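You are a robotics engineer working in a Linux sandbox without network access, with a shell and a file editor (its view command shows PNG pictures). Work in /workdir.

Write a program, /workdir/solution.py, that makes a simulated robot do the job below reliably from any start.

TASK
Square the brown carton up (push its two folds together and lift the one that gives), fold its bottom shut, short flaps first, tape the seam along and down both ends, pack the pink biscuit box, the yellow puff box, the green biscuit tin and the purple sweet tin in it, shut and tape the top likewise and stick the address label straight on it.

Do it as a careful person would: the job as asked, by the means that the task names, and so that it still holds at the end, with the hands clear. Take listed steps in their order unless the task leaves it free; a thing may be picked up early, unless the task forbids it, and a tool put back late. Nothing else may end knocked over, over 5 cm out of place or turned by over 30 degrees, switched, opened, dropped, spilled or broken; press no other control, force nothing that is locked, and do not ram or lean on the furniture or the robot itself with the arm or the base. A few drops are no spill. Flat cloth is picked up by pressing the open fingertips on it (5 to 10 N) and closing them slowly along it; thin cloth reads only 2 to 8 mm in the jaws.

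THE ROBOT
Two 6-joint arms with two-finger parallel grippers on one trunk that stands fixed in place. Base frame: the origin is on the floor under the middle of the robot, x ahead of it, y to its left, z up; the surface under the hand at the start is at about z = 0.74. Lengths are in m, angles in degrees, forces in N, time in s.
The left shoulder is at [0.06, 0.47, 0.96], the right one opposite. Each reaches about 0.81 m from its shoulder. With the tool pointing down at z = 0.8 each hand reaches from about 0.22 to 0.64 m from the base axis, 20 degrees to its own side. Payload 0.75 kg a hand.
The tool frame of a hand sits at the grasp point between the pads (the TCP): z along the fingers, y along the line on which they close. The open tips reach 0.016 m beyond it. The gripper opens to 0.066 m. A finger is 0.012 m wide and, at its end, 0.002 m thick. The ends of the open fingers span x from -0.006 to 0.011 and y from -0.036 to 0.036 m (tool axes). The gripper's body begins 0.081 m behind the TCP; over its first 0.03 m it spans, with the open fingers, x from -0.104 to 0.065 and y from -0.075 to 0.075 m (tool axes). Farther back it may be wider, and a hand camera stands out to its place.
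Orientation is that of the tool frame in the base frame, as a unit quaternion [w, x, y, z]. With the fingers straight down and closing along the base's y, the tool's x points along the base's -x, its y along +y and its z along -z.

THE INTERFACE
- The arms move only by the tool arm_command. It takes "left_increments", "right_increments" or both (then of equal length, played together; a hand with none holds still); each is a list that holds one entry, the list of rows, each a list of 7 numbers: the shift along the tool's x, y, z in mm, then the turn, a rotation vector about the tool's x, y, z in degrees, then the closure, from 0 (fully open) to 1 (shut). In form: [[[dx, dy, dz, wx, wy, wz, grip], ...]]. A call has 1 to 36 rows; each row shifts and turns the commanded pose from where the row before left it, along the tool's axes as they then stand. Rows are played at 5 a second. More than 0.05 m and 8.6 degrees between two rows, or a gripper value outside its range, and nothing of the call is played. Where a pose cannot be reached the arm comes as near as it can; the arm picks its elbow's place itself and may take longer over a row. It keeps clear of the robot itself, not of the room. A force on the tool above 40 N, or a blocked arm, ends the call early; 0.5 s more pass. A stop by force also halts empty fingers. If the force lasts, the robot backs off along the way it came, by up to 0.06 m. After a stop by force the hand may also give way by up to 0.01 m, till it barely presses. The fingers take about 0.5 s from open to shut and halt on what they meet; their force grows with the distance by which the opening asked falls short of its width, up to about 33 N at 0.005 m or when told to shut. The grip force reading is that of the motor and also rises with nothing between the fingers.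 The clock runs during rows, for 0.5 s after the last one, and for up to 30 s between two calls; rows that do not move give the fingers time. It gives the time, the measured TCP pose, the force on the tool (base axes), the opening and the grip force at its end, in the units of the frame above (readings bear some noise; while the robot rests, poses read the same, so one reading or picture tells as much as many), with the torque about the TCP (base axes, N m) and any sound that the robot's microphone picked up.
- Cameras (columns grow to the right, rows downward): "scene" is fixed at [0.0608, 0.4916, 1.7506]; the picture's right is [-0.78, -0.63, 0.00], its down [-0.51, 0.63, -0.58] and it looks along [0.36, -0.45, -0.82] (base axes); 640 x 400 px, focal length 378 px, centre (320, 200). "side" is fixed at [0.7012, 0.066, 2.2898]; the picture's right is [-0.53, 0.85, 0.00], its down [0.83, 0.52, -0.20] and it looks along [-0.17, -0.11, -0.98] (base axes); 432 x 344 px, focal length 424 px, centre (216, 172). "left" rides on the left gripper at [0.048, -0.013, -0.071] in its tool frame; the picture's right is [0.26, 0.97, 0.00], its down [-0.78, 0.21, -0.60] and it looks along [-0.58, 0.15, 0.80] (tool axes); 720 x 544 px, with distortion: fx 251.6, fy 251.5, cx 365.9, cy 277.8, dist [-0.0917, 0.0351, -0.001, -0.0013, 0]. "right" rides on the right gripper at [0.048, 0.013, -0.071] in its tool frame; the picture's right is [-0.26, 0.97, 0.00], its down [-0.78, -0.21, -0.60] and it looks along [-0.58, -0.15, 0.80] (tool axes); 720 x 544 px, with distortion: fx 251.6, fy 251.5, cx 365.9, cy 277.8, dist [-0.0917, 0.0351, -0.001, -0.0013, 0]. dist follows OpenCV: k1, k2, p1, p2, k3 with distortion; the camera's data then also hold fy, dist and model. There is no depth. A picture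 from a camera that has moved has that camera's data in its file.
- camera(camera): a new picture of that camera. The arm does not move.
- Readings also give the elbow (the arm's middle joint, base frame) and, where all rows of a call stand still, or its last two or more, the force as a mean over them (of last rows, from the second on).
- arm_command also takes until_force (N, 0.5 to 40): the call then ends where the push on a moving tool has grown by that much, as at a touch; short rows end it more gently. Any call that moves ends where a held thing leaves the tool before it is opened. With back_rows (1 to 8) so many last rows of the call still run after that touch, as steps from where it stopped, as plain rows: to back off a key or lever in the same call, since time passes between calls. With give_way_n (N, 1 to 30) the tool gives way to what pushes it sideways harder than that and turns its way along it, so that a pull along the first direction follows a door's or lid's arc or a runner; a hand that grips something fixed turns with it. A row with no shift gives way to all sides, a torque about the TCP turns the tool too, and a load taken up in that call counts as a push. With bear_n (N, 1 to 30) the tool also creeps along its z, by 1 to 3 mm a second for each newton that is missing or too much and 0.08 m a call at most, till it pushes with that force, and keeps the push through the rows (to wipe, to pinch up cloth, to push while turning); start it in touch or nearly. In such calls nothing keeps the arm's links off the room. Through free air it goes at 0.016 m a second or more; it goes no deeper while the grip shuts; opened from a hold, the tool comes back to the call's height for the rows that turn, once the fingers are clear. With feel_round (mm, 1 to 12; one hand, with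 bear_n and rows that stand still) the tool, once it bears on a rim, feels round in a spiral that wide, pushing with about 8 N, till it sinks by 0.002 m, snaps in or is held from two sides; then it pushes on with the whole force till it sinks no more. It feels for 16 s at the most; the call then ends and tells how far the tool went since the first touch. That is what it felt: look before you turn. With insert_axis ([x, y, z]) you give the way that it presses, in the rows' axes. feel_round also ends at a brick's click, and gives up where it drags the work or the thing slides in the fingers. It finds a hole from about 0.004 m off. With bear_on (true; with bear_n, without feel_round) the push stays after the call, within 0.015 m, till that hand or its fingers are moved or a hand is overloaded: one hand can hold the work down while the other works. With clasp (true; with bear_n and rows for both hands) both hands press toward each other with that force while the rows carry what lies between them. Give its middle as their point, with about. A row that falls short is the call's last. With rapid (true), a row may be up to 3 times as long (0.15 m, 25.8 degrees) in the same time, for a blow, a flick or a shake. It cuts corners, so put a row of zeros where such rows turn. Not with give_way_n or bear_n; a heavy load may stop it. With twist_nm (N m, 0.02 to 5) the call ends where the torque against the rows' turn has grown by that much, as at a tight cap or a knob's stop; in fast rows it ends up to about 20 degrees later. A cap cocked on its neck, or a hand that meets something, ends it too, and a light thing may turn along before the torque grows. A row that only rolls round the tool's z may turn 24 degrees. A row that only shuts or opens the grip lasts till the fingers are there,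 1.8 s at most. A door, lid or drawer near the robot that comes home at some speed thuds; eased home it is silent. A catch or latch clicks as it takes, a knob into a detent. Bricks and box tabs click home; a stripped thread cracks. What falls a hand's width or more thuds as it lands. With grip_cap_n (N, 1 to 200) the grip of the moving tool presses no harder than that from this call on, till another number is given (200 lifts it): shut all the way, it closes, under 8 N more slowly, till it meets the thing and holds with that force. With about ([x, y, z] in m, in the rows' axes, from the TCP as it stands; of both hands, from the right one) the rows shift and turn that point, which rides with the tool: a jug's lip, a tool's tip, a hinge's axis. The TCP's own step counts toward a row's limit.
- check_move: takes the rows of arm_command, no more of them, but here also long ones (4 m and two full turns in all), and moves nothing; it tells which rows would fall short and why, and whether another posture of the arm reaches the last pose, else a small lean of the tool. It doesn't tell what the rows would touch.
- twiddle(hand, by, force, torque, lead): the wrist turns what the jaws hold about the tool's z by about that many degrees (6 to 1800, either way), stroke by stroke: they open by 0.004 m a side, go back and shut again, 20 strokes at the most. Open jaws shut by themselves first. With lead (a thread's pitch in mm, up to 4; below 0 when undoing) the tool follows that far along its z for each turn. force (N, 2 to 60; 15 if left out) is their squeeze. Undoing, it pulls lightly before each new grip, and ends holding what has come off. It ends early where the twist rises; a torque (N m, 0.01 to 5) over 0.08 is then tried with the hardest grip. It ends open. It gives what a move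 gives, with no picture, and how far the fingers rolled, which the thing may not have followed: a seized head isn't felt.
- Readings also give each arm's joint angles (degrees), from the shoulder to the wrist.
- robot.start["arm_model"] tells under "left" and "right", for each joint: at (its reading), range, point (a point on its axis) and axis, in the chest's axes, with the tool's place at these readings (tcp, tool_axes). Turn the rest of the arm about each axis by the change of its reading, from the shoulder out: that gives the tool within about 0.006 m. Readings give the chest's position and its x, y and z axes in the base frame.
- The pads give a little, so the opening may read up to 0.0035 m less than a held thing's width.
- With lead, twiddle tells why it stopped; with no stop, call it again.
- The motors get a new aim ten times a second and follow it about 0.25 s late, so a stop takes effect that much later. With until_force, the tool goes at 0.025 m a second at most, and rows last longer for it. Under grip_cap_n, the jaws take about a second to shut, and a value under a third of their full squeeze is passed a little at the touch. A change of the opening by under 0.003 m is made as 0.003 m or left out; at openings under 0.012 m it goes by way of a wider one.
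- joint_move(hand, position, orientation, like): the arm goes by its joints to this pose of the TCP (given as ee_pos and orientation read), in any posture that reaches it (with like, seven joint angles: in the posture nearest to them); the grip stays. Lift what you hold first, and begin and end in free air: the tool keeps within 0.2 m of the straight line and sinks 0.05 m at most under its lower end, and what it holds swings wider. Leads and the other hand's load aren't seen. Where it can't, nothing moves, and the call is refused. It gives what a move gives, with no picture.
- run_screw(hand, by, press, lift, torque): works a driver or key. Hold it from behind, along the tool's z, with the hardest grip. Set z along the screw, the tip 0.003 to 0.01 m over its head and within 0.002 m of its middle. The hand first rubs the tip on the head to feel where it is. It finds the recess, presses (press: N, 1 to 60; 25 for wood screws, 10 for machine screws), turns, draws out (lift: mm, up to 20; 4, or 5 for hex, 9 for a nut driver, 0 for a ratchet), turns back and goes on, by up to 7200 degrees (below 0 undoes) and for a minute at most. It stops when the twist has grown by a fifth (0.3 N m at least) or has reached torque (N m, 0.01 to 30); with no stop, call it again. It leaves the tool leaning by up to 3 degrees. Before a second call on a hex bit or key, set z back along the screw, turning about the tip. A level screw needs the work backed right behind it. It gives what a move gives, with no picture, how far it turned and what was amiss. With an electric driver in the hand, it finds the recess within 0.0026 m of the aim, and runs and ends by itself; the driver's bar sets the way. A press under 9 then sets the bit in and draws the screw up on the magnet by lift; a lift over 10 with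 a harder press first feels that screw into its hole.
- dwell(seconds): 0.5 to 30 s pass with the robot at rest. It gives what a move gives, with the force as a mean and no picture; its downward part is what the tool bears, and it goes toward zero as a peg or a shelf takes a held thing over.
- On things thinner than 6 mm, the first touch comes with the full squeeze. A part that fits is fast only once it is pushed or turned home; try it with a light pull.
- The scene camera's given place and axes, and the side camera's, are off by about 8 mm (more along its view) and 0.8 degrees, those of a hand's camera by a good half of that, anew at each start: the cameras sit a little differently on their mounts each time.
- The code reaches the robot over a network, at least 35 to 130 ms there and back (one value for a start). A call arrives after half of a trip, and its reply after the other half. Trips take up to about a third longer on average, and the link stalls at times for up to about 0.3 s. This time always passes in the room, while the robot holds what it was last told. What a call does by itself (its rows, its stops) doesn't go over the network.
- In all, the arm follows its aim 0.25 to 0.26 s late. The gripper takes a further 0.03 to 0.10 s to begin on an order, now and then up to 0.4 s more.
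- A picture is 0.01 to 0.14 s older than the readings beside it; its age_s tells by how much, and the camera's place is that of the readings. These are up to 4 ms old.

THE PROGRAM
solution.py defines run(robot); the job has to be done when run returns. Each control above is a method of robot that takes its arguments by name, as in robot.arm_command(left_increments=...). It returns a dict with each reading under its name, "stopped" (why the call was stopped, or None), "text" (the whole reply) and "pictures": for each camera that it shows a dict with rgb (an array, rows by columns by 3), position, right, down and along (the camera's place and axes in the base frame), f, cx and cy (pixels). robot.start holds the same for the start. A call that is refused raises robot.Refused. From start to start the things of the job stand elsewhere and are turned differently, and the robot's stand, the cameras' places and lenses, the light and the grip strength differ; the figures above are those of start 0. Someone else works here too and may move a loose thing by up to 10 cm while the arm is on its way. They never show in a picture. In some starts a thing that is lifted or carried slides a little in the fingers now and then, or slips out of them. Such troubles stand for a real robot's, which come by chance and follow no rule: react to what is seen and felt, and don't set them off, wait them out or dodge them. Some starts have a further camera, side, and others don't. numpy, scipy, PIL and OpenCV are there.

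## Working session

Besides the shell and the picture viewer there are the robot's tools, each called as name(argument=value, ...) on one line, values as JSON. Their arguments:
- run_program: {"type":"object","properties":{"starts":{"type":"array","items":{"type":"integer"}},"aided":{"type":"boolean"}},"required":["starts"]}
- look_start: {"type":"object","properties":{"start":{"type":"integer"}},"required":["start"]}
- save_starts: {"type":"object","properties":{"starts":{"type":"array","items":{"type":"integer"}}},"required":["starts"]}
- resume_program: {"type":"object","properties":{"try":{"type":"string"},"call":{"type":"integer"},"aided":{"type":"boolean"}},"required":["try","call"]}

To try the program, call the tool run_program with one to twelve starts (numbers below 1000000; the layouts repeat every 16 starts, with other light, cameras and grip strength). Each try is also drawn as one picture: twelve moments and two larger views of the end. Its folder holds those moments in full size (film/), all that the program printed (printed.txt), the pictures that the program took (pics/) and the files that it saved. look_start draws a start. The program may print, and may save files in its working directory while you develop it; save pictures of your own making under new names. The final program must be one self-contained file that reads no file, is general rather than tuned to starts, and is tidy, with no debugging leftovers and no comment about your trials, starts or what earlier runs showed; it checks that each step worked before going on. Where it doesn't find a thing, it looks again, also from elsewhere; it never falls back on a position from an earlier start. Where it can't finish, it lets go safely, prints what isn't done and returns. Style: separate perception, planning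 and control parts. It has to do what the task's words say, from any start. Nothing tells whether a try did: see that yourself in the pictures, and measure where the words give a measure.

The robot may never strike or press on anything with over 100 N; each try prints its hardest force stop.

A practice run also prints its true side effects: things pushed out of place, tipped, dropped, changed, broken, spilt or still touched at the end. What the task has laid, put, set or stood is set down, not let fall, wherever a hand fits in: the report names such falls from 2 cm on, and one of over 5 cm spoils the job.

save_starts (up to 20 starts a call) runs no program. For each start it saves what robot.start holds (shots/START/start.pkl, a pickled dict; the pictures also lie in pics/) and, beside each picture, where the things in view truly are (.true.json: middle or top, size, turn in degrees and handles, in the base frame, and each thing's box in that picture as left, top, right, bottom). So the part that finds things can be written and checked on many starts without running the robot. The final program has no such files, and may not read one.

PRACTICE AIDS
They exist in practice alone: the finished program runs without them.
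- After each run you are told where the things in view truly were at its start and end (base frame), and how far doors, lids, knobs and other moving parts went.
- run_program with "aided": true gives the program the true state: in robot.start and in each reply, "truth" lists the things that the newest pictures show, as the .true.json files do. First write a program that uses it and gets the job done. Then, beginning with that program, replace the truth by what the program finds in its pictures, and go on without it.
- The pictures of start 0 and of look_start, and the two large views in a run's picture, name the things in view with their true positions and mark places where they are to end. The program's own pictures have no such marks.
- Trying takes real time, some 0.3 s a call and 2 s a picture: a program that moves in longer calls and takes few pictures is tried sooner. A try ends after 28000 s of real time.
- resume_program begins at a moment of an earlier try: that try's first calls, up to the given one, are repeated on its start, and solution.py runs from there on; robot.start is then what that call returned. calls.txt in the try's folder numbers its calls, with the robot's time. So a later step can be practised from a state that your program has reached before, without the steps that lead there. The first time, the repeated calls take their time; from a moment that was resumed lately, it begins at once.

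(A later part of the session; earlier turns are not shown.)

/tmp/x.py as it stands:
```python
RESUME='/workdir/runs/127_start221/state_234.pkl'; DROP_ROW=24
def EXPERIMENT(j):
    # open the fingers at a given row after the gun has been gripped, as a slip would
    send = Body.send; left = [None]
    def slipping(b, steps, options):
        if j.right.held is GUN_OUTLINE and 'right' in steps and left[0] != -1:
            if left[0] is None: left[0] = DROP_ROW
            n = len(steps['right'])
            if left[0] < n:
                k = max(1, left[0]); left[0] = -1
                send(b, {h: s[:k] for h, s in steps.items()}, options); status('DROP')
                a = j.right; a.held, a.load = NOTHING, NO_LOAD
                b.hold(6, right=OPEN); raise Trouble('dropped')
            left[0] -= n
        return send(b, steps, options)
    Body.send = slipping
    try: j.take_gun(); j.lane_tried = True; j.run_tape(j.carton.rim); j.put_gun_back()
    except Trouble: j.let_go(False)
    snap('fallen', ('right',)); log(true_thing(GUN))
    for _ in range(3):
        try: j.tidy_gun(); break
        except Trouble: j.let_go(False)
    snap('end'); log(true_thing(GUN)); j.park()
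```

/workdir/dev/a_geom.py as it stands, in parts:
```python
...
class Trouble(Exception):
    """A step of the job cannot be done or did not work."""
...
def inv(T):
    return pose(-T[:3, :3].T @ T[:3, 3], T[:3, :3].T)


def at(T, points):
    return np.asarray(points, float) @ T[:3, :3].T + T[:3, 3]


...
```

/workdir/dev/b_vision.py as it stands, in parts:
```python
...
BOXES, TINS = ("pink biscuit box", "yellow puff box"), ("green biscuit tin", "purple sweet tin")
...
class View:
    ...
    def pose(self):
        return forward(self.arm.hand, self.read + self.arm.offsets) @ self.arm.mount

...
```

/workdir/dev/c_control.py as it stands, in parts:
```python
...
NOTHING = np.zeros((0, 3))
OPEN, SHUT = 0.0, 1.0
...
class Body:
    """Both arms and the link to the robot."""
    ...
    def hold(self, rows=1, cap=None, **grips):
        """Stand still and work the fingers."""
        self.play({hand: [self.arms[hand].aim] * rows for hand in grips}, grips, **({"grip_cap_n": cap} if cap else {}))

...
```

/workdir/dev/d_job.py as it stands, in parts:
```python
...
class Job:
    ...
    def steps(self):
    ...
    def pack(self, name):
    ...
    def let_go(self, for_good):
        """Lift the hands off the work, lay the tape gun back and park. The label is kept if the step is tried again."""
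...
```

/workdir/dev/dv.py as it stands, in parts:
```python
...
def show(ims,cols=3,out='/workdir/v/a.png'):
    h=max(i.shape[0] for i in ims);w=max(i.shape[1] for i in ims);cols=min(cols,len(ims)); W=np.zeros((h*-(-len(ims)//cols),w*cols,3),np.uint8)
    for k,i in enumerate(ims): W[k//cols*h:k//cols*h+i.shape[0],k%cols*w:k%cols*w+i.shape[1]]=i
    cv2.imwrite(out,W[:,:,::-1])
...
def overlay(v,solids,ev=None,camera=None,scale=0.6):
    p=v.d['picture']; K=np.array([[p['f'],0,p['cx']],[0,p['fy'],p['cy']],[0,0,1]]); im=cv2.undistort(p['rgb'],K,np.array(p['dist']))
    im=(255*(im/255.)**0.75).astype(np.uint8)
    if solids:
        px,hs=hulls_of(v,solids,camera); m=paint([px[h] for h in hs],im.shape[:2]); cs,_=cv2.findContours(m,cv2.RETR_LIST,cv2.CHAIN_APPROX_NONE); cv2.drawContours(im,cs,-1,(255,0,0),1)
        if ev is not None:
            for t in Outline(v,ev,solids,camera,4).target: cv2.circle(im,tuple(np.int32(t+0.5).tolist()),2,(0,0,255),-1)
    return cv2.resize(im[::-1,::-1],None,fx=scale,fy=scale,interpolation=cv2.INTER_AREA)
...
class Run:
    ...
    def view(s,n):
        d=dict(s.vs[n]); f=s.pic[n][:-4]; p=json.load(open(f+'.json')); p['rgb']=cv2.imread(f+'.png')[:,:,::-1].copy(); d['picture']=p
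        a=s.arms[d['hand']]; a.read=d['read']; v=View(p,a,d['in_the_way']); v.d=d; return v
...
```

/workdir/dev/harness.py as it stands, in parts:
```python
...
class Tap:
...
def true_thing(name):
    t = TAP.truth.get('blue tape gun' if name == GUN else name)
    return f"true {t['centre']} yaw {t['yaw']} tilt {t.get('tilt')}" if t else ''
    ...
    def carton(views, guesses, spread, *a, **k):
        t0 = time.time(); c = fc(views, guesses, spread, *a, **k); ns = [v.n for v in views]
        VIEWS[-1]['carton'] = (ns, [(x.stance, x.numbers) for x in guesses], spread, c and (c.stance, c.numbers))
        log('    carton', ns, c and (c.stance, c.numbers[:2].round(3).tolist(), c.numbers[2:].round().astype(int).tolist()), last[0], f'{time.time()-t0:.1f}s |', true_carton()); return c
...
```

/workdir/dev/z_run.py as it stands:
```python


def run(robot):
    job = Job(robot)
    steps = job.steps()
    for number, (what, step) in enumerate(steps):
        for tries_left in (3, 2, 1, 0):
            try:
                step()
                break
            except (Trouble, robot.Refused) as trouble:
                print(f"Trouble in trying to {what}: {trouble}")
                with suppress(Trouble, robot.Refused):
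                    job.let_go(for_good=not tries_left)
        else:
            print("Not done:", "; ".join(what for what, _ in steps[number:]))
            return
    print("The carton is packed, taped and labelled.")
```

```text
The carton is packed, taped and labelled.

start 306: the program ran to its end; ended at 862 s after 524 calls; force stops 0; side effects: none; picture: runs/134_start306/film.png
truly, at the start (base frame, m): brown carton middle [0.45, 0.045, 0.742], turned -90.0 degrees; pink biscuit box middle [0.372, 0.39, 0.766], turned -90.0 degrees; brown carton inside top [0.407, 0.045, 0.818], turned -90.0 degrees; yellow puff box middle [0.468, 0.39, 0.766], turned -90.0 degrees; green biscuit tin middle [0.372, 0.282, 0.766], turned -90.0 degrees; purple sweet tin middle [0.468, 0.282, 0.766], turned -90.0 degrees; address label middle [0.654, -0.345, 0.815], turned -90.0 degrees; brown carton back bottom flap middle [0.363, -0.105, 0.751], turned to 0.0 degrees (shut 90.0, open 0.0); brown carton front bottom flap middle [0.363, 0.045, 0.742], turned to 0.0 degrees (shut 90.0, open 0.0); brown carton left bottom flap middle [0.367, 0.08, 0.748], turned to 0.0 degrees (shut 90.0, open 0.0); order board middle [0.42, 0.345, 0.744], turned -90.0 degrees; brown carton back wall middle [0.449, -0.105, 0.751], turned to 178.0 degrees (shut 90.0, open 0.0); brown carton left wall middle [0.45, 0.08, 0.748], turned to 2.0 degrees (shut 90.0, open 0.0); brown carton back top flap middle [0.536, -0.105, 0.751], turned to 0.0 degrees (shut 90.0, open 0.0); brown carton front top flap middle [0.536, 0.045, 0.742], turned to 0.0 degrees (shut 90.0, open 0.0); brown carton left top flap middle [0.532, 0.08, 0.748], turned to 0.0 degrees (shut 90.0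, open 0.0)
truly, at the end (base frame, m): brown carton middle [0.455, 0.019, 0.79], turned -40.0 degrees; pink biscuit box middle [0.43, -0.015, 0.765], turned -40.0 degrees; yellow puff box middle [0.386, -0.067, 0.765], turned -40.0 degrees; green biscuit tin middle [0.435, -0.019, 0.802], turned -40.0 degrees; purple sweet tin middle [0.396, -0.064, 0.802], turned -40.0 degrees; address label middle [0.386, -0.063, 0.84], turned 51.0 degrees; blue tape gun middle [0.469, -0.373, 0.769], turned 9.0 degrees; order board middle [0.42, 0.345, 0.744], turned -90.0 degrees; brown carton right top flap middle [0.464, -0.091, 0.83], turned to 95.9 degrees (shut 90.0, open 0.0); brown carton back top flap middle [0.386, -0.074, 0.838], turned to 90.4 degrees (shut 90.0, open 0.0); brown carton back wall middle [0.361, -0.103, 0.79], turned to 92.5 degrees (shut 90.0, open 0.0); brown carton right wall middle [0.494, -0.114, 0.79], turned to 87.5 degrees (shut 90.0, open 0.0); label feeder middle [0.681, -0.345, 0.777], turned -90.0 degrees; brown carton front top flap middle [0.43, -0.01, 0.838], turned to 90.4 degrees (shut 90.0, open 0.0); brown carton back bottom flap middle [0.386, -0.074, 0.742], turned to 90.0 degrees (shut 90.0, open 0.0); brown carton left top flap middle [0.352, 0.006, 0.831], turned to 95.2 degrees (shut 90.0, open 0.0)
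truly, parts that move: brown carton back bottom flap turns from 90 (shut) to 0 (open) degrees: 0 at the start, -1.5 to 90.5 on the way, 90 at the end; brown carton front bottom flap turns from 90 (shut) to 0 (open) degrees: 0 at the start, -1.5 to 90.5 on the way, 90 at the end; brown carton left bottom flap turns from 90 (shut) to 0 (open) degrees: 0 at the start, 0 to 164.3 on the way, 89.7 at the end; brown carton back wall turns from 90 (shut) to 0 (open) degrees: 178 at the start, 45 to 178 on the way, 92.5 at the end; brown carton left wall turns from 90 (shut) to 0 (open) degrees: 2 at the start, 2 to 135 on the way, 87.5 at the end; brown carton back top flap turns from 90 (shut) to 0 (open) degrees: 0 at the start, -72.4 to 90.5 on the way, 90.4 at the end; brown carton front top flap turns from 90 (shut) to 0 (open) degrees: 0 at the start, -68.6 to 90.4 on the way, 90.4 at the end; brown carton left top flap turns from 90 (shut) to 0 (open) degrees: 0 at the start, 0 to 164 on the way, 95.2 at the end
The carton is packed, taped and labelled.

start 307: the program ran to its end; ended at 905 s after 547 calls; force stops 0; side effects: none; picture: runs/134_start307/film.png
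truly, at the start (base frame, m): brown carton middle [0.458, 0.082, 0.742], turned -90.0 degrees; pink biscuit box middle [0.492, 0.305, 0.766], turned 55.0 degrees; brown carton inside top [0.416, 0.082, 0.818], turned -90.0 degrees; yellow puff box middle [0.414, 0.36, 0.766], turned 55.0 degrees; green biscuit tin middle [0.555, 0.393, 0.766], turned 55.0 degrees; purple sweet tin middle [0.477, 0.448, 0.766], turned 55.0 degrees; address label middle [0.666, -0.426, 0.815], turned -98.0 degrees; brown carton back bottom flap middle [0.372, -0.068, 0.751], turned to 0.0 degrees (shut 90.0, open 0.0); order board middle [0.479, 0.369, 0.744], turned 55.0 degrees; brown carton back wall middle [0.458, -0.068, 0.751], turned to 178.0 degrees (shut 90.0, open 0.0); brown carton front bottom flap middle [0.372, 0.082, 0.742], turned to 0.0 degrees (shut 90.0, open 0.0); brown carton left bottom flap middle [0.376, 0.117, 0.748], turned to 0.0 degrees (shut 90.0, open 0.0); brown carton back top flap middle [0.544, -0.068, 0.751], turned to 0.0 degrees (shut 90.0, open 0.0); brown carton left wall middle [0.458, 0.117, 0.748], turned to 2.0 degrees (shut 90.0, open 0.0); brown carton front top flap middle [0.545, 0.082, 0.742], turned to 0.0 degrees (shut 90.0, open 0.0); brown carton left top flap middle [0.541, 0.117, 0.748], turned to 0.0 degrees (shut 90.0, open 0.0)
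truly, at the end (base frame, m): brown carton middle [0.451, 0.013, 0.79], turned -40.0 degrees; pink biscuit box middle [0.428, -0.02, 0.765], turned 139.0 degrees; yellow puff box middle [0.38, -0.071, 0.765], turned 142.0 degrees; green biscuit tin middle [0.428, -0.026, 0.802], turned 104.0 degrees; address label middle [0.387, -0.07, 0.84], turned 50.0 degrees; blue tape gun middle [0.469, -0.403, 0.769], turned 11.0 degrees; order board middle [0.479, 0.369, 0.744], turned 55.0 degrees; brown carton right top flap middle [0.46, -0.097, 0.831], turned to 95.2 degrees (shut 90.0, open 0.0); brown carton back top flap middle [0.382, -0.08, 0.838], turned to 90.4 degrees (shut 90.0, open 0.0); brown carton back wall middle [0.357, -0.109, 0.79], turned to 92.5 degrees (shut 90.0, open 0.0); brown carton right wall middle [0.49, -0.12, 0.79], turned to 87.5 degrees (shut 90.0, open 0.0); brown carton front top flap middle [0.426, -0.016, 0.838], turned to 90.4 degrees (shut 90.0, open 0.0); brown carton back bottom flap middle [0.382, -0.08, 0.742], turned to 90.0 degrees (shut 90.0, open 0.0); brown carton left top flap middle [0.348, 0.0, 0.829], turned to 97.2 degrees (shut 90.0, open 0.0); label feeder middle [0.693, -0.429, 0.777], turned -98.0 degrees; brown carton left wall middle [0.318, 0.023, 0.79], turned to 87.5 degrees (shut 90.0, open 0.0)
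truly, parts that move: brown carton back bottom flap turns from 90 (shut) to 0 (open) degrees: 0 at the start, -0.6 to 90.5 on the way, 90 at the end; brown carton back wall turns from 90 (shut) to 0 (open) degrees: 178 at the start, 45 to 178 on the way, 92.5 at the end; brown carton front bottom flap turns from 90 (shut) to 0 (open) degrees: 0 at the start, -0.9 to 90.5 on the way, 90 at the end; brown carton left bottom flap turns from 90 (shut) to 0 (open) degrees: 0 at the start, -0.3 to 165.8 on the way, 89.7 at the end; brown carton back top flap turns from 90 (shut) to 0 (open) degrees: 0 at the start, -73.1 to 90.5 on the way, 90.4 at the end; brown carton left wall turns from 90 (shut) to 0 (open) degrees: 2 at the start, 2 to 135 on the way, 87.5 at the end; brown carton front top flap turns from 90 (shut) to 0 (open) degrees: 0 at the start, -68.2 to 90.5 on the way, 90.4 at the end; brown carton left top flap turns from 90 (shut) to 0 (open) degrees: 0 at the start, 0 to 167.4 on the way, 97.2 at the end
The carton is packed, taped and labelled.

start 308: the program ran to its end; ended at 927 s after 574 calls; force stops 0; side effects: none; picture: runs/134_start308/film.png
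truly, at the start (base frame, m): pink biscuit box middle [0.5, 0.385, 0.766], turned 125.0 degrees; brown carton inside top [0.463, 0.067, 0.818], turned -128.0 degrees; yellow puff box middle [0.422, 0.329, 0.766], turned 125.0 degrees; green biscuit tin middle [0.438, 0.473, 0.766], turned 125.0 degrees; purple sweet tin middle [0.359, 0.417, 0.766], turned 125.0 degrees; address label middle [0.663, -0.33, 0.815], turned -89.0 degrees; brown carton back bottom flap middle [0.337, -0.025, 0.751], turned to 0.0 degrees (shut 90.0, open 0.0); brown carton back wall middle [0.405, -0.078, 0.751], turned to 178.0 degrees (shut 90.0, open 0.0); brown carton front bottom flap middle [0.428, 0.094, 0.742], turned to 0.0 degrees (shut 90.0, open 0.0); brown carton left bottom flap middle [0.453, 0.119, 0.748], turned to 0.0 degrees (shut 90.0, open 0.0); brown carton back top flap middle [0.473, -0.13, 0.751], turned to 0.0 degrees (shut 90.0, open 0.0); brown carton left wall middle [0.518, 0.069, 0.748], turned to 2.0 degrees (shut 90.0, open 0.0); order board middle [0.435, 0.394, 0.744], turned 125.0 degrees; brown carton front top flap middle [0.565, -0.012, 0.742], turned to 0.0 degrees (shut 90.0, open 0.0); brown carton left top flap middle [0.583, 0.018, 0.748], turned to 0.0 degrees (shut 90.0, open 0.0)
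truly, at the end (base frame, m): brown carton middle [0.453, 0.021, 0.79], turned -37.0 degrees; pink biscuit box middle [0.432, -0.015, 0.765], turned 141.0 degrees; brown carton inside top [0.407, -0.041, 0.748], turned -37.0 degrees; yellow puff box middle [0.39, -0.071, 0.765], turned 143.0 degrees; green biscuit tin middle [0.434, -0.016, 0.802], turned 176.0 degrees; purple sweet tin middle [0.394, -0.066, 0.802], turned 177.0 degrees; address label middle [0.393, -0.065, 0.84], turned 54.0 degrees; blue tape gun middle [0.472, -0.423, 0.769], turned 9.0 degrees; order board middle [0.435, 0.394, 0.744], turned 125.0 degrees; brown carton back top flap middle [0.388, -0.075, 0.838], turned to 90.5 degrees (shut 90.0, open 0.0); brown carton right top flap middle [0.467, -0.088, 0.829], turned to 97.1 degrees (shut 90.0, open 0.0); brown carton back wall middle [0.365, -0.106, 0.79], turned to 92.4 degrees (shut 90.0, open 0.0); brown carton right wall middle [0.499, -0.109, 0.79], turned to 87.6 degrees (shut 90.0, open 0.0); label feeder middle [0.689, -0.329, 0.777], turned -89.0 degrees; brown carton front top flap middle [0.43, -0.01, 0.838], turned to 90.2 degrees (shut 90.0, open 0.0); brown carton back bottom flap middle [0.388, -0.075, 0.742], turned to 90.0 degrees (shut 90.0, open 0.0)
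truly, parts that move: brown carton back bottom flap turns from 90 (shut) to 0 (open) degrees: 0 at the start, 0 to 90.5 on the way, 90 at the end; brown carton back wall turns from 90 (shut) to 0 (open) degrees: 178 at the start, 45 to 178 on the way, 92.4 at the end; brown carton front bottom flap turns from 90 (shut) to 0 (open) degrees: 0 at the start, 0 to 90.5 on the way, 90 at the end; brown carton left bottom flap turns from 90 (shut) to 0 (open) degrees: 0 at the start, 0 to 163.3 on the way, 89.7 at the end; brown carton back top flap turns from 90 (shut) to 0 (open) degrees: 0 at the start, -71.7 to 90.5 on the way, 90.5 at the end; brown carton left wall turns from 90 (shut) to 0 (open) degrees: 2 at the start, 2 to 135 on the way, 87.6 at the end; brown carton front top flap turns from 90 (shut) to 0 (open) degrees: 0 at the start, -68.9 to 90.5 on the way, 90.2 at the end; brown carton left top flap turns from 90 (shut) to 0 (open) degrees: 0 at the start, 0 to 169.6 on the way, 95.5 at the end
Trouble in trying to pack the yellow puff box: stopped in row 12 (left hand): the held thing left the tool; the commanded pose is now the measured one
The carton is packed, taped and labelled.

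start 309: the program ran to its end; ended at 907 s after 540 calls; force stops 0; side effects: none; picture: runs/134_start309/film.png
truly, at the start (base frame, m): brown carton middle [0.361, 0.01, 0.742], turned -92.0 degrees; pink biscuit box middle [0.347, 0.359, 0.766], turned -81.0 degrees; brown carton inside top [0.319, 0.011, 0.818], turned -92.0 degrees; yellow puff box middle [0.442, 0.374, 0.766], turned -81.0 degrees; green biscuit tin middle [0.364, 0.252, 0.766], turned -81.0 degrees; purple sweet tin middle [0.459, 0.267, 0.766], turned -81.0 degrees; address label middle [0.57, -0.331, 0.815], turned -89.0 degrees; order board middle [0.402, 0.322, 0.744], turned -81.0 degrees; brown carton left bottom flap middle [0.28, 0.048, 0.748], turned to 0.0 degrees (shut 90.0, open 0.0); brown carton front bottom flap middle [0.274, 0.013, 0.742], turned to 0.0 degrees (shut 90.0, open 0.0); brown carton left wall middle [0.362, 0.045, 0.748], turned to 2.0 degrees (shut 90.0, open 0.0); brown carton back bottom flap middle [0.269, -0.137, 0.751], turned to 0.0 degrees (shut 90.0, open 0.0); brown carton back wall middle [0.355, -0.14, 0.751], turned to 178.0 degrees (shut 90.0, open 0.0); brown carton right bottom flap middle [0.272, -0.172, 0.744], turned to -0.0 degrees (shut 90.0, open 0.0); brown carton right wall middle [0.354, -0.175, 0.744], turned to 2.0 degrees (shut 90.0, open 0.0); brown carton left top flap middle [0.444, 0.042, 0.748], turned to 0.0 degrees (shut 90.0, open 0.0)
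truly, at the end (base frame, m): brown carton middle [0.45, 0.02, 0.79], turned -40.0 degrees; pink biscuit box middle [0.425, -0.015, 0.765], turned -40.0 degrees; brown carton inside top [0.401, -0.04, 0.748], turned -40.0 degrees; yellow puff box middle [0.381, -0.067, 0.765], turned -41.0 degrees; green biscuit tin middle [0.429, -0.018, 0.802], turned -32.0 degrees; purple sweet tin middle [0.39, -0.067, 0.802], turned -32.0 degrees; address label middle [0.384, -0.063, 0.84], turned 51.0 degrees; blue tape gun middle [0.368, -0.37, 0.769], turned 10.0 degrees; order board middle [0.402, 0.322, 0.744], turned -81.0 degrees; label feeder middle [0.596, -0.331, 0.777], turned -89.0 degrees; brown carton right top flap middle [0.459, -0.09, 0.828], turned to 99.1 degrees (shut 90.0, open 0.0); brown carton back top flap middle [0.381, -0.073, 0.838], turned to 90.5 degrees (shut 90.0, open 0.0); brown carton back wall middle [0.356, -0.103, 0.79], turned to 92.5 degrees (shut 90.0, open 0.0); brown carton right wall middle [0.489, -0.113, 0.79], turned to 87.5 degrees (shut 90.0, open 0.0); brown carton front top flap middle [0.425, -0.01, 0.838], turned to 90.4 degrees (shut 90.0, open 0.0); brown carton back bottom flap middle [0.381, -0.073, 0.742], turned to 90.0 degrees (shut 90.0, open 0.0)
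truly, parts that move: brown carton left bottom flap turns from 90 (shut) to 0 (open) degrees: 0 at the start, -0.3 to 169.2 on the way, 89.7 at the end; brown carton front bottom flap turns from 90 (shut) to 0 (open) degrees: 0 at the start, -1.3 to 90.5 on the way, 90 at the end; brown carton left wall turns from 90 (shut) to 0 (open) degrees: 2 at the start, 2 to 135 on the way, 87.5 at the end; brown carton back bottom flap turns from 90 (shut) to 0 (open) degrees: 0 at the start, -0.8 to 90.5 on the way, 90 at the end; brown carton back wall turns from 90 (shut) to 0 (open) degrees: 178 at the start, 45 to 178 on the way, 92.5 at the end; brown carton right bottom flap turns from 90 (shut) to 0 (open) degrees: -0 at the start, -0.2 to 167.9 on the way, 89.7 at the end; brown carton right wall turns from 90 (shut) to 0 (open) degrees: 2 at the start, 2 to 135 on the way, 87.5 at the end; brown carton left top flap turns from 90 (shut) to 0 (open) degrees: 0 at the start, 0 to 172 on the way, 97.1 at the end
The carton is packed, taped and labelled.
```

```bash
cd /workdir/runs; ls 134_start307 134_start307/film; ls 134_start307/pics/*.png | wc -l; ls 134_start307/pics | grep png | sort -n | tail -52 | tr '\n' ' '
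```

```text
134_start307:
calls.txt
film
film.png
pics
printed.txt
solution.py

134_start307/film:
00_0s.png
01_36s.png
02_77s.png
03_99s.png
04_150s.png
05_212s.png
06_298s.png
07_412s.png
08_577s.png
09_680s.png
10_801s.png
11_905s.png
102
236_left.png 237_right.png 254_left.png 255_right.png 266_left.png 267_right.png 270_left.png 271_right.png 278_right.png 281_right.png 286_right.png 333_right.png 336_left.png 340_right.png 343_left.png 344_right.png 356_left.png 357_right.png 372_left.png 373_right.png 383_left.png 384_right.png 388_left.png 393_left.png 404_left.png 409_left.png 420_left.png 424_left.png 436_left.png 440_left.png 452_left.png 453_right.png 471_left.png 472_right.png 482_left.png 483_right.png 486_left.png 487_right.png 493_right.png 496_right.png 501_right.png 546_right.png 549_left.png 552_right.png 555_left.png 556_right.png 559_right.png 572_left.png 574_left.png 595_left.png 596_right.png 599_left.png 
```

View /workdir/runs/134_start307/film.png

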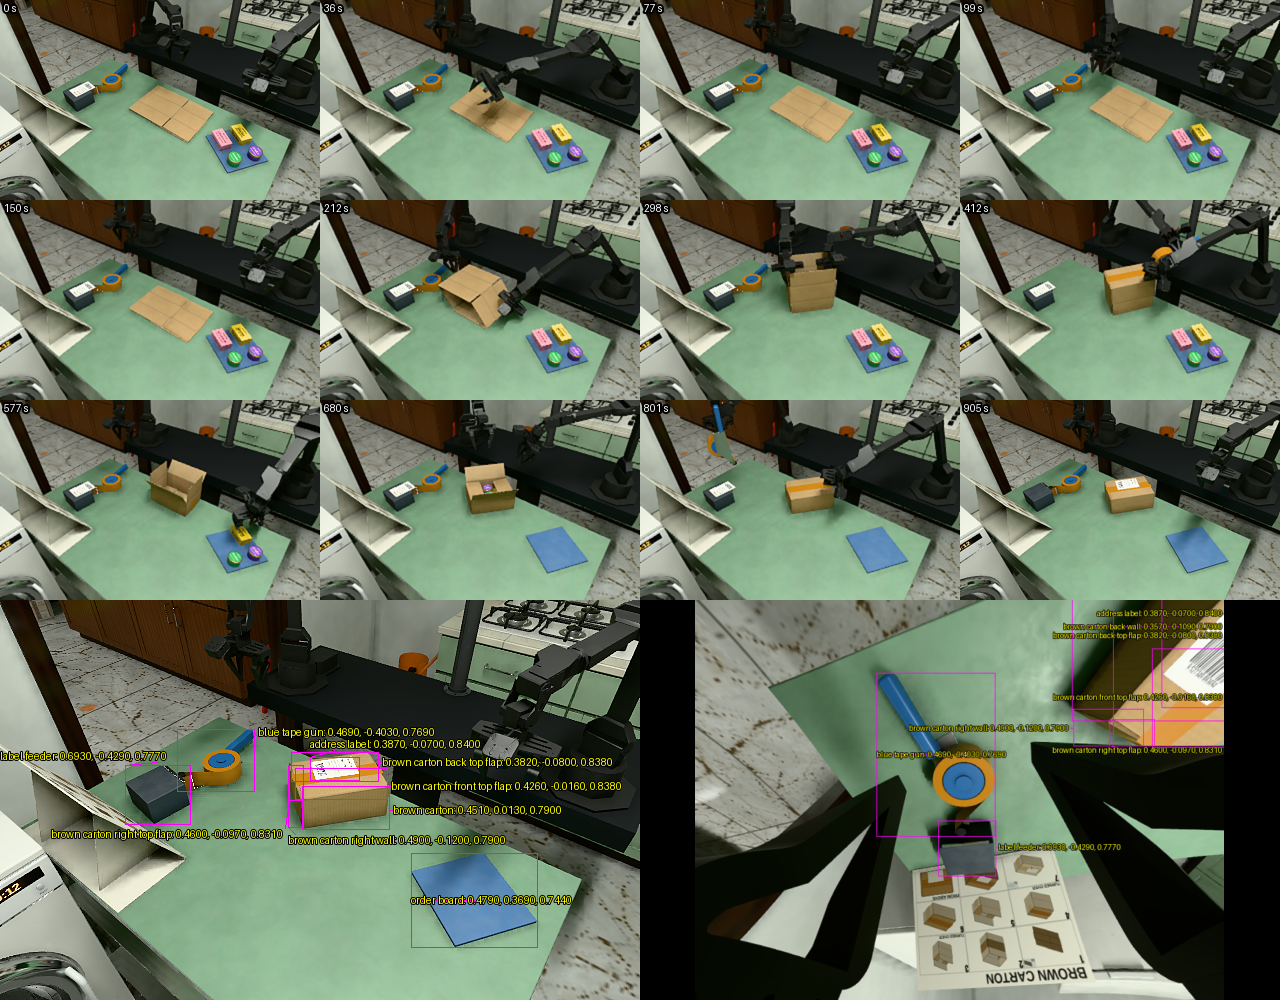

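```bash
cd /workdir/dev; cat > ends.py <<'E'
import glob,sys,cv2,json,numpy as np
rows=[]
for d in sorted(glob.glob(f'/workdir/runs/{sys.argv[1]}_start*/'))[int(sys.argv[2]):int(sys.argv[3])]:
    P=sorted((int(f.split('/')[-1].split('_')[0]),f) for f in glob.glob(d+'pics/*.png') if '/000_' not in f)
    ks=[i for i in range(1,len(P)-2) if P[i][0]-P[i-1][0]>=40 and 'right' in P[i][1] and P[i][0]>250]
    def first(i,h): return next(f for n,f in P[i+1:] if h in f.split('/')[-1])
    fs=[first(k,h) for k in (ks[0],ks[-1]) for h in('left','right')]+[P[-1][1]]; ims=[]
    for f in fs:
        im=cv2.imread(f)[::-1,::-1][200:520,170:550]; im=np.uint8(255*(im/max(120,np.percentile(im,99.5))).clip(0,1)**0.7); ims.append(cv2.resize(im,(300,252),interpolation=cv2.INTER_AREA))
    r=np.hstack(ims); cv2.putText(r,d.split('start')[1][:-1],(4,18),0,0.6,(0,0,255),2); rows.append(r)
cv2.imwrite(sys.argv[4],np.vstack(rows))
E
rm -f /workdir/v/a.png /workdir/v/b.png; python3 ends.py 134 0 5 /workdir/v/a.png; python3 ends.py 134 5 10 /workdir/v/b.png
```

```text
(no output)
```

View /workdir/v/a.png

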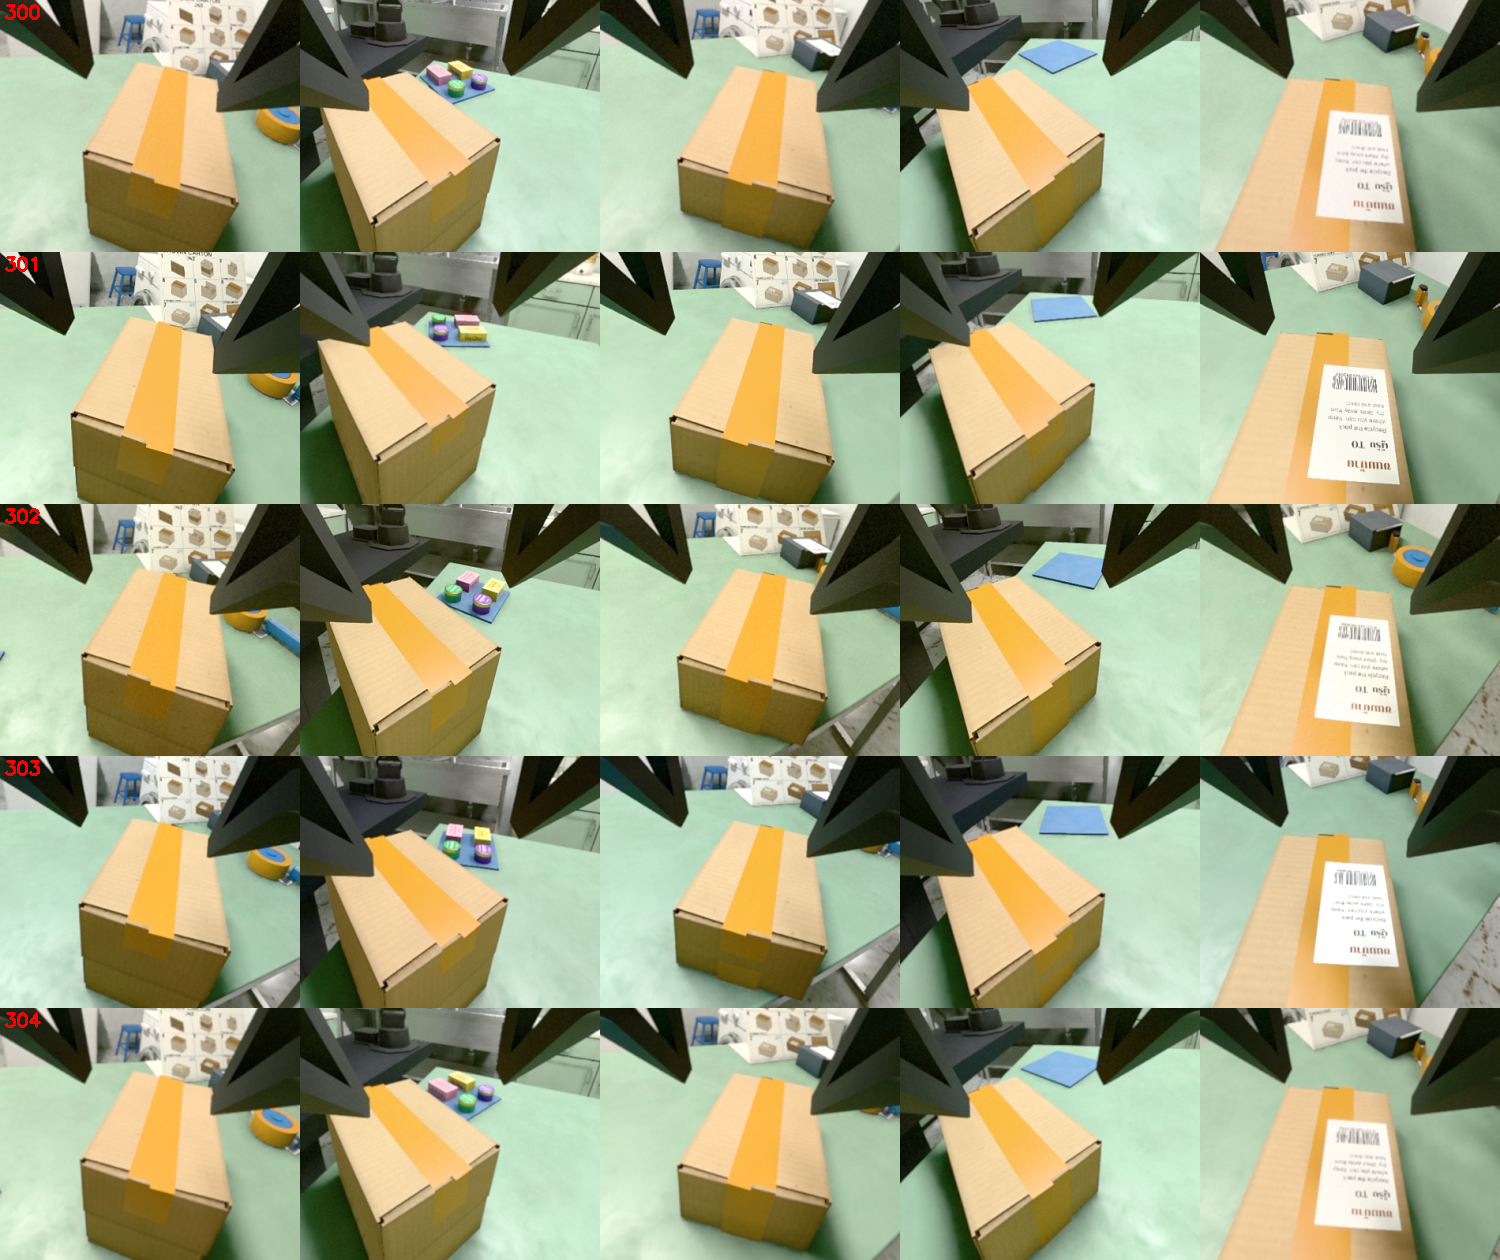

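View /workdir/v/b.png

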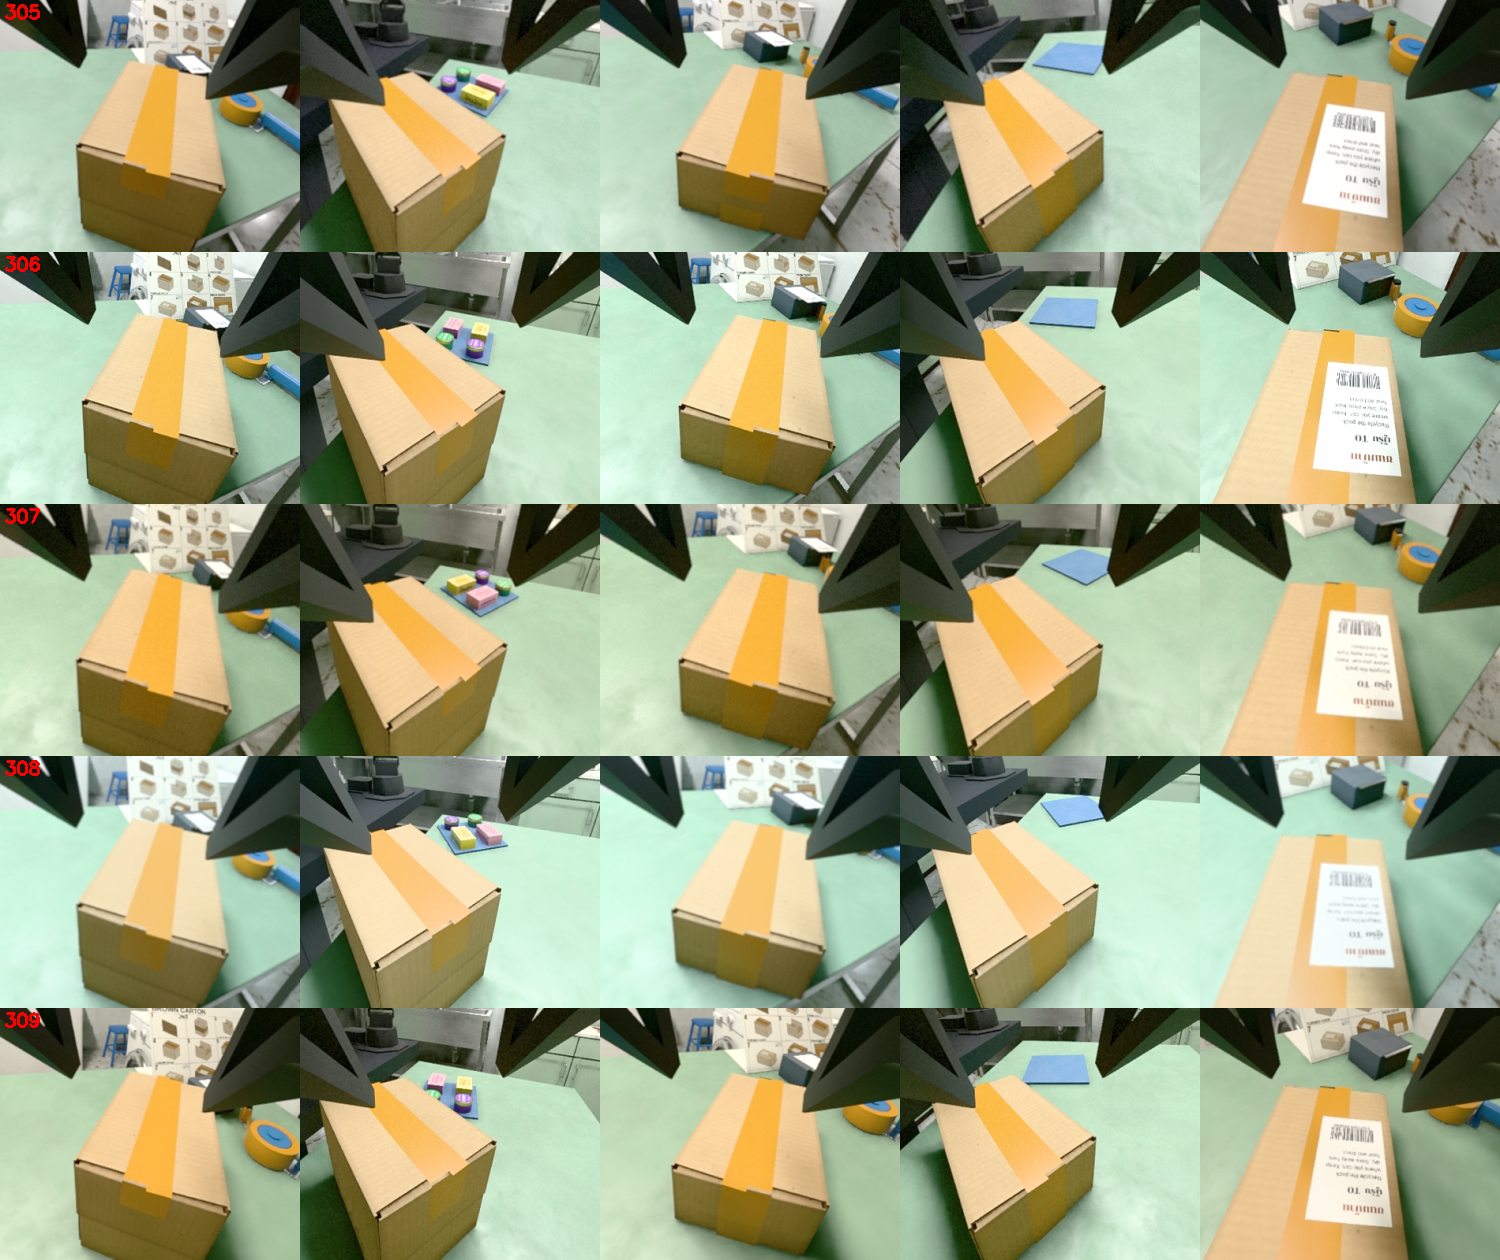

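```bash
cd /workdir/dev; rm -f /workdir/v/a.png; python3 - <<'E'
exec(open('dv.py').read())
ims=[]
R=Run('130'); a=overlay(R.view(326),None,None,None,1.0); ims.append(cv2.resize(a[0:250,220:470],None,fx=2.6,fy=2.6,interpolation=cv2.INTER_CUBIC))
R=Run('127_start227'); a=overlay(R.view(307),None,None,None,1.0); ims.append(cv2.resize(a[70:340,230:500],None,fx=2.4,fy=2.4,interpolation=cv2.INTER_CUBIC))
show(ims,2)
for s in ('305','308'):
    P=sorted((int(f.split('/')[-1].split('_')[0]),f.split('/')[-1]) for f in glob.glob(f'/workdir/runs/134_start{s}/pics/*.png')); print([f for n,f in P if 375<n<500])
E
```

```text
['379_left.png', '380_right.png', '390_left.png', '391_right.png', '395_left.png', '400_left.png', '411_left.png', '415_left.png', '427_left.png', '431_left.png', '443_left.png', '447_left.png', '463_left.png', '467_left.png', '478_left.png', '479_right.png', '498_left.png', '499_right.png']
['376_left.png', '377_right.png', '381_left.png', '386_left.png', '397_left.png', '401_left.png', '420_left.png', '423_left.png', '428_left.png', '439_left.png', '442_left.png', '445_left.png', '449_left.png', '461_left.png', '464_left.png', '468_left.png', '480_left.png', '481_right.png', '499_left.png']
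```

View /workdir/v/a.png

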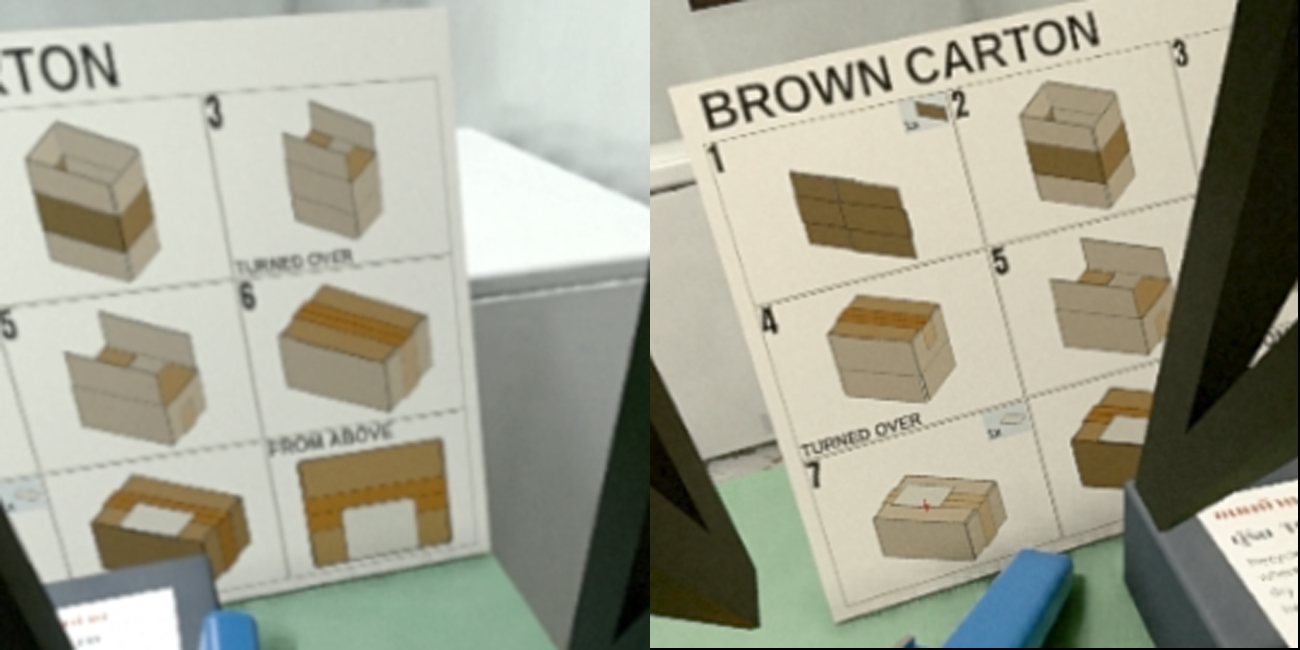

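```bash
cd /workdir/runs; rm -f /workdir/v/a.png; python3 - <<'E'
import cv2,numpy as np
fs=[f'134_start305/pics/{n}_left.png' for n in (443,447,463,467)]+[f'134_start308/pics/{n}_left.png' for n in (397,401,423,428)]
ims=[cv2.resize(np.uint8(255*(cv2.imread(f)[::-1,::-1]/255.)**0.75),None,fx=0.5,fy=0.5,interpolation=cv2.INTER_AREA) for f in fs]
cv2.imwrite('/workdir/v/a.png',np.vstack([np.hstack(ims[:4]),np.hstack(ims[4:])]))
E
```

```text
(no output)
```

View /workdir/v/a.png

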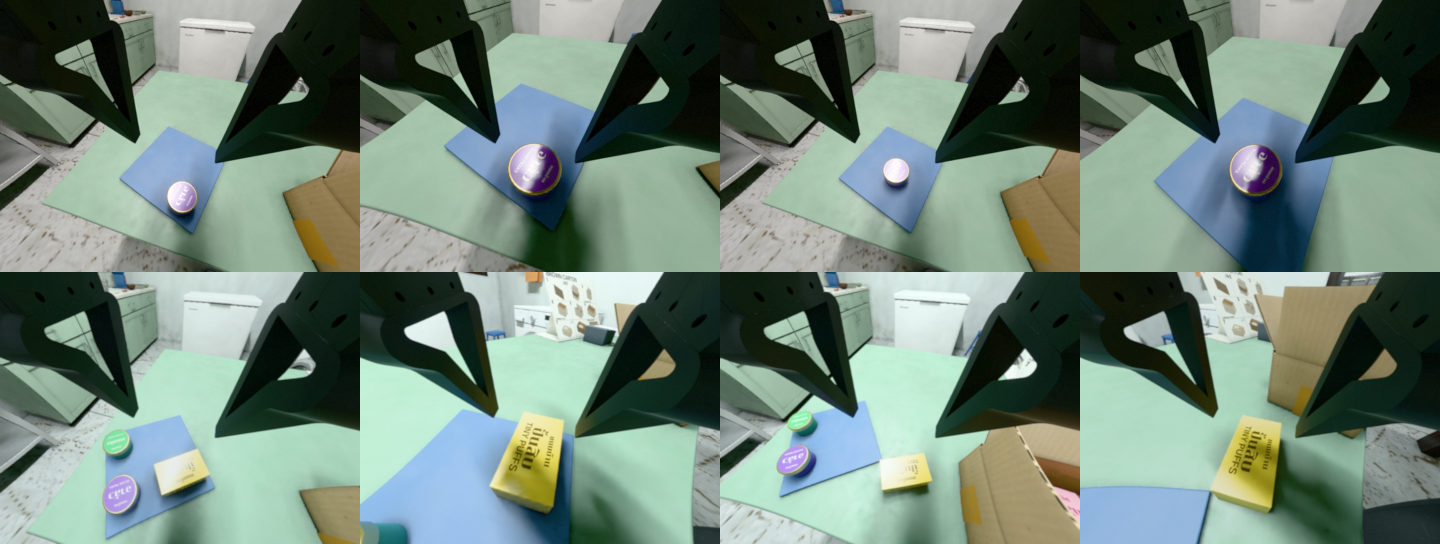

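```bash
cd /workdir/dev; cp ../solution.py /workdir/dev/final_134.py; mkdir -p bak3; cp a_geom.py b_vision.py b_zplan.py c_control.py d_job.py z_run.py bak3/; sed -n '/^def gripping_goods/,/^def gun_raising/p' b_zplan.py; sed -n '/^def pink/,/^def sky_blue/p' b_vision.py; grep -n "floor" b_vision.py d_job.py; python3 - <<'E'
exec(open('dv.py').read())
R=Run('127_start226'); c=R.job.carton
k=0
for n,t,w,r,H in R.rec:
    if w and w[0]=='pack' and 'left' in H and k<24: k+=1; print(n,round(t,1),(H['left']['pose'][:3,3]*1000).round().astype(int),end=' | ')
E
```

```text
def gripping_goods(name):
    return touch((0, 0, -0.016), tool(0, 12 * (name != TINS[1])), FINGERTIP)


def place_in_carton(name):
    """Where a thing's top is to end, in the frame Carton.rim: boxes side by side, and a tin on each."""
    side = 1 if name in (BOXES[0], TINS[0]) else -1
    floor = 0.005 - 2 * HALF_HEIGHT
    if name in BOXES:
        return pose((side * 0.032, 0, floor + BOX_SIZE[2] + 0.006), rot_y(-11 * side) @ rot_z(-90))
    return pose((side * 0.032, 0, floor + BOX_SIZE[2] + TIN_SIZE[2] + 0.005), rot_x(-5))


def carrying(grasp, over_carton):
    """The left hand's way from a grasp toward the carton: low over the other goods, and up before the flaps."""
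    before_flaps = blend(grasp, over_carton, max(0, 1 - 0.19 / np.linalg.norm((over_carton - grasp)[:2, 3])))
    before_flaps[2, 3] = over_carton[2, 3]
    return [within_reach("left", T) for T in (raised(grasp, 0.055), before_flaps)]


def gun_raising(lying):
def pink(view):
    red, blue = view.tint
    return ramp(np.minimum(red - 0.02, np.minimum(blue + 0.08 + 0.35 * red, 0.9 * red + 0.05 - blue)), 0.08) * view.lit


def yellow(view):
    red, blue = view.tint
    return ramp(np.minimum(np.minimum(red + 0.1, -0.06 - blue), 3 * (0.02 - 0.3 * blue - red)), 0.1) * view.lit


def sky_blue(view):
b_vision.py:473:def find_thing(view, name, expected=None, floor=TABLE + BOARD):
b_vision.py:476:        return find_shape(view, colour, box_shape, [pose((floor + BOX_SIZE[2]) * Z)], 180, expected, glossy=True)
b_vision.py:478:        return find_tin(view, "purple" in name, floor + TIN_SIZE[2])
330 534.7 [378 390 914] | 331 535.9 [379 390 835] | 332 536.7 [379 390 835] | 334 538.0 [377 391 913] | 335 538.8 [398 368 914] | 336 540.0 [399 367 835] | 337 540.8 [399 367 834] | 339 542.5 [398 368 785] | 340 545.3 [398 368 783] | 341 550.8 [395 -25 891] | 342 552.6 [410 -21 808] | 343 553.8 [413 -24 790] | 344 555.2 [414 -25 790] | 345 558.2 [383 -24 972] | 350 566.5 [473 389 914] | 351 567.7 [474 388 836] | 352 568.5 [473 388 834] | 354 570.2 [470 388 785] | 355 573.0 [470 388 783] | 356 578.8 [370 -25 890] | 357 580.5 [356 -26 811] | 358 581.7 [353 -25 789] | 359 582.9 [353 -25 788] | 360 586.0 [381 -22 972] | 
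```

```bash
cd /workdir/dev; cat > x13.py <<'E'
def drop_goods(j, plan):
    send = Body.send; left = [None]
    def slipping(b, steps, options):
        if len(j.left.held) and 'left' in steps and left[0] is not None:
            n = len(steps['left'])
            if left[0] < n:
                k = max(1, left[0]); left[0] = None
                send(b, {h: s[:k] for h, s in steps.items()}, options); log('DROP', j.left.pose[:3, 3])
                j.left.held = NOTHING
                b.hold(6, left=OPEN); raise Trouble('dropped')
            left[0] -= n
        return send(b, steps, options)
    Body.send = slipping
    for name, rows in plan:
        rows = list(rows)
        for _ in range(len(rows) + 2):
            left[0] = rows.pop(0) if rows else None
            try: j.pack(name); break
            except Trouble:
                j.let_go(False); TAP.camera(camera='scene'); t = TAP.truth[name]
                log('LANDED', name, true_thing(name), 'in rim', at(inv(j.carton.rim), t['centre']))
        else: log('FAILED', name)
        TAP.camera(camera='scene'); log('END', name, true_thing(name), 'in rim', at(inv(j.carton.rim), TAP.truth[name]['centre']))
E
cat x13.py > /tmp/x.py; cat >> /tmp/x.py <<'E'
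def EXPERIMENT(j):
    for what, step in j.steps()[:10]:
        for _ in range(3):
            try: step(); break
            except Trouble: j.let_go(False)
    k = int(abs(j.things[BOXES[0]][0, 3]) * 1e5) % 3
    drop_goods(j, zip(BOXES + TINS, ((10 + k, 21 + k), (12 + k, 18 + k), (9 + k, 21 + k), (12 + k, 17 + k))))
E
./mk /tmp/x.py
```

```text
(no output)
```

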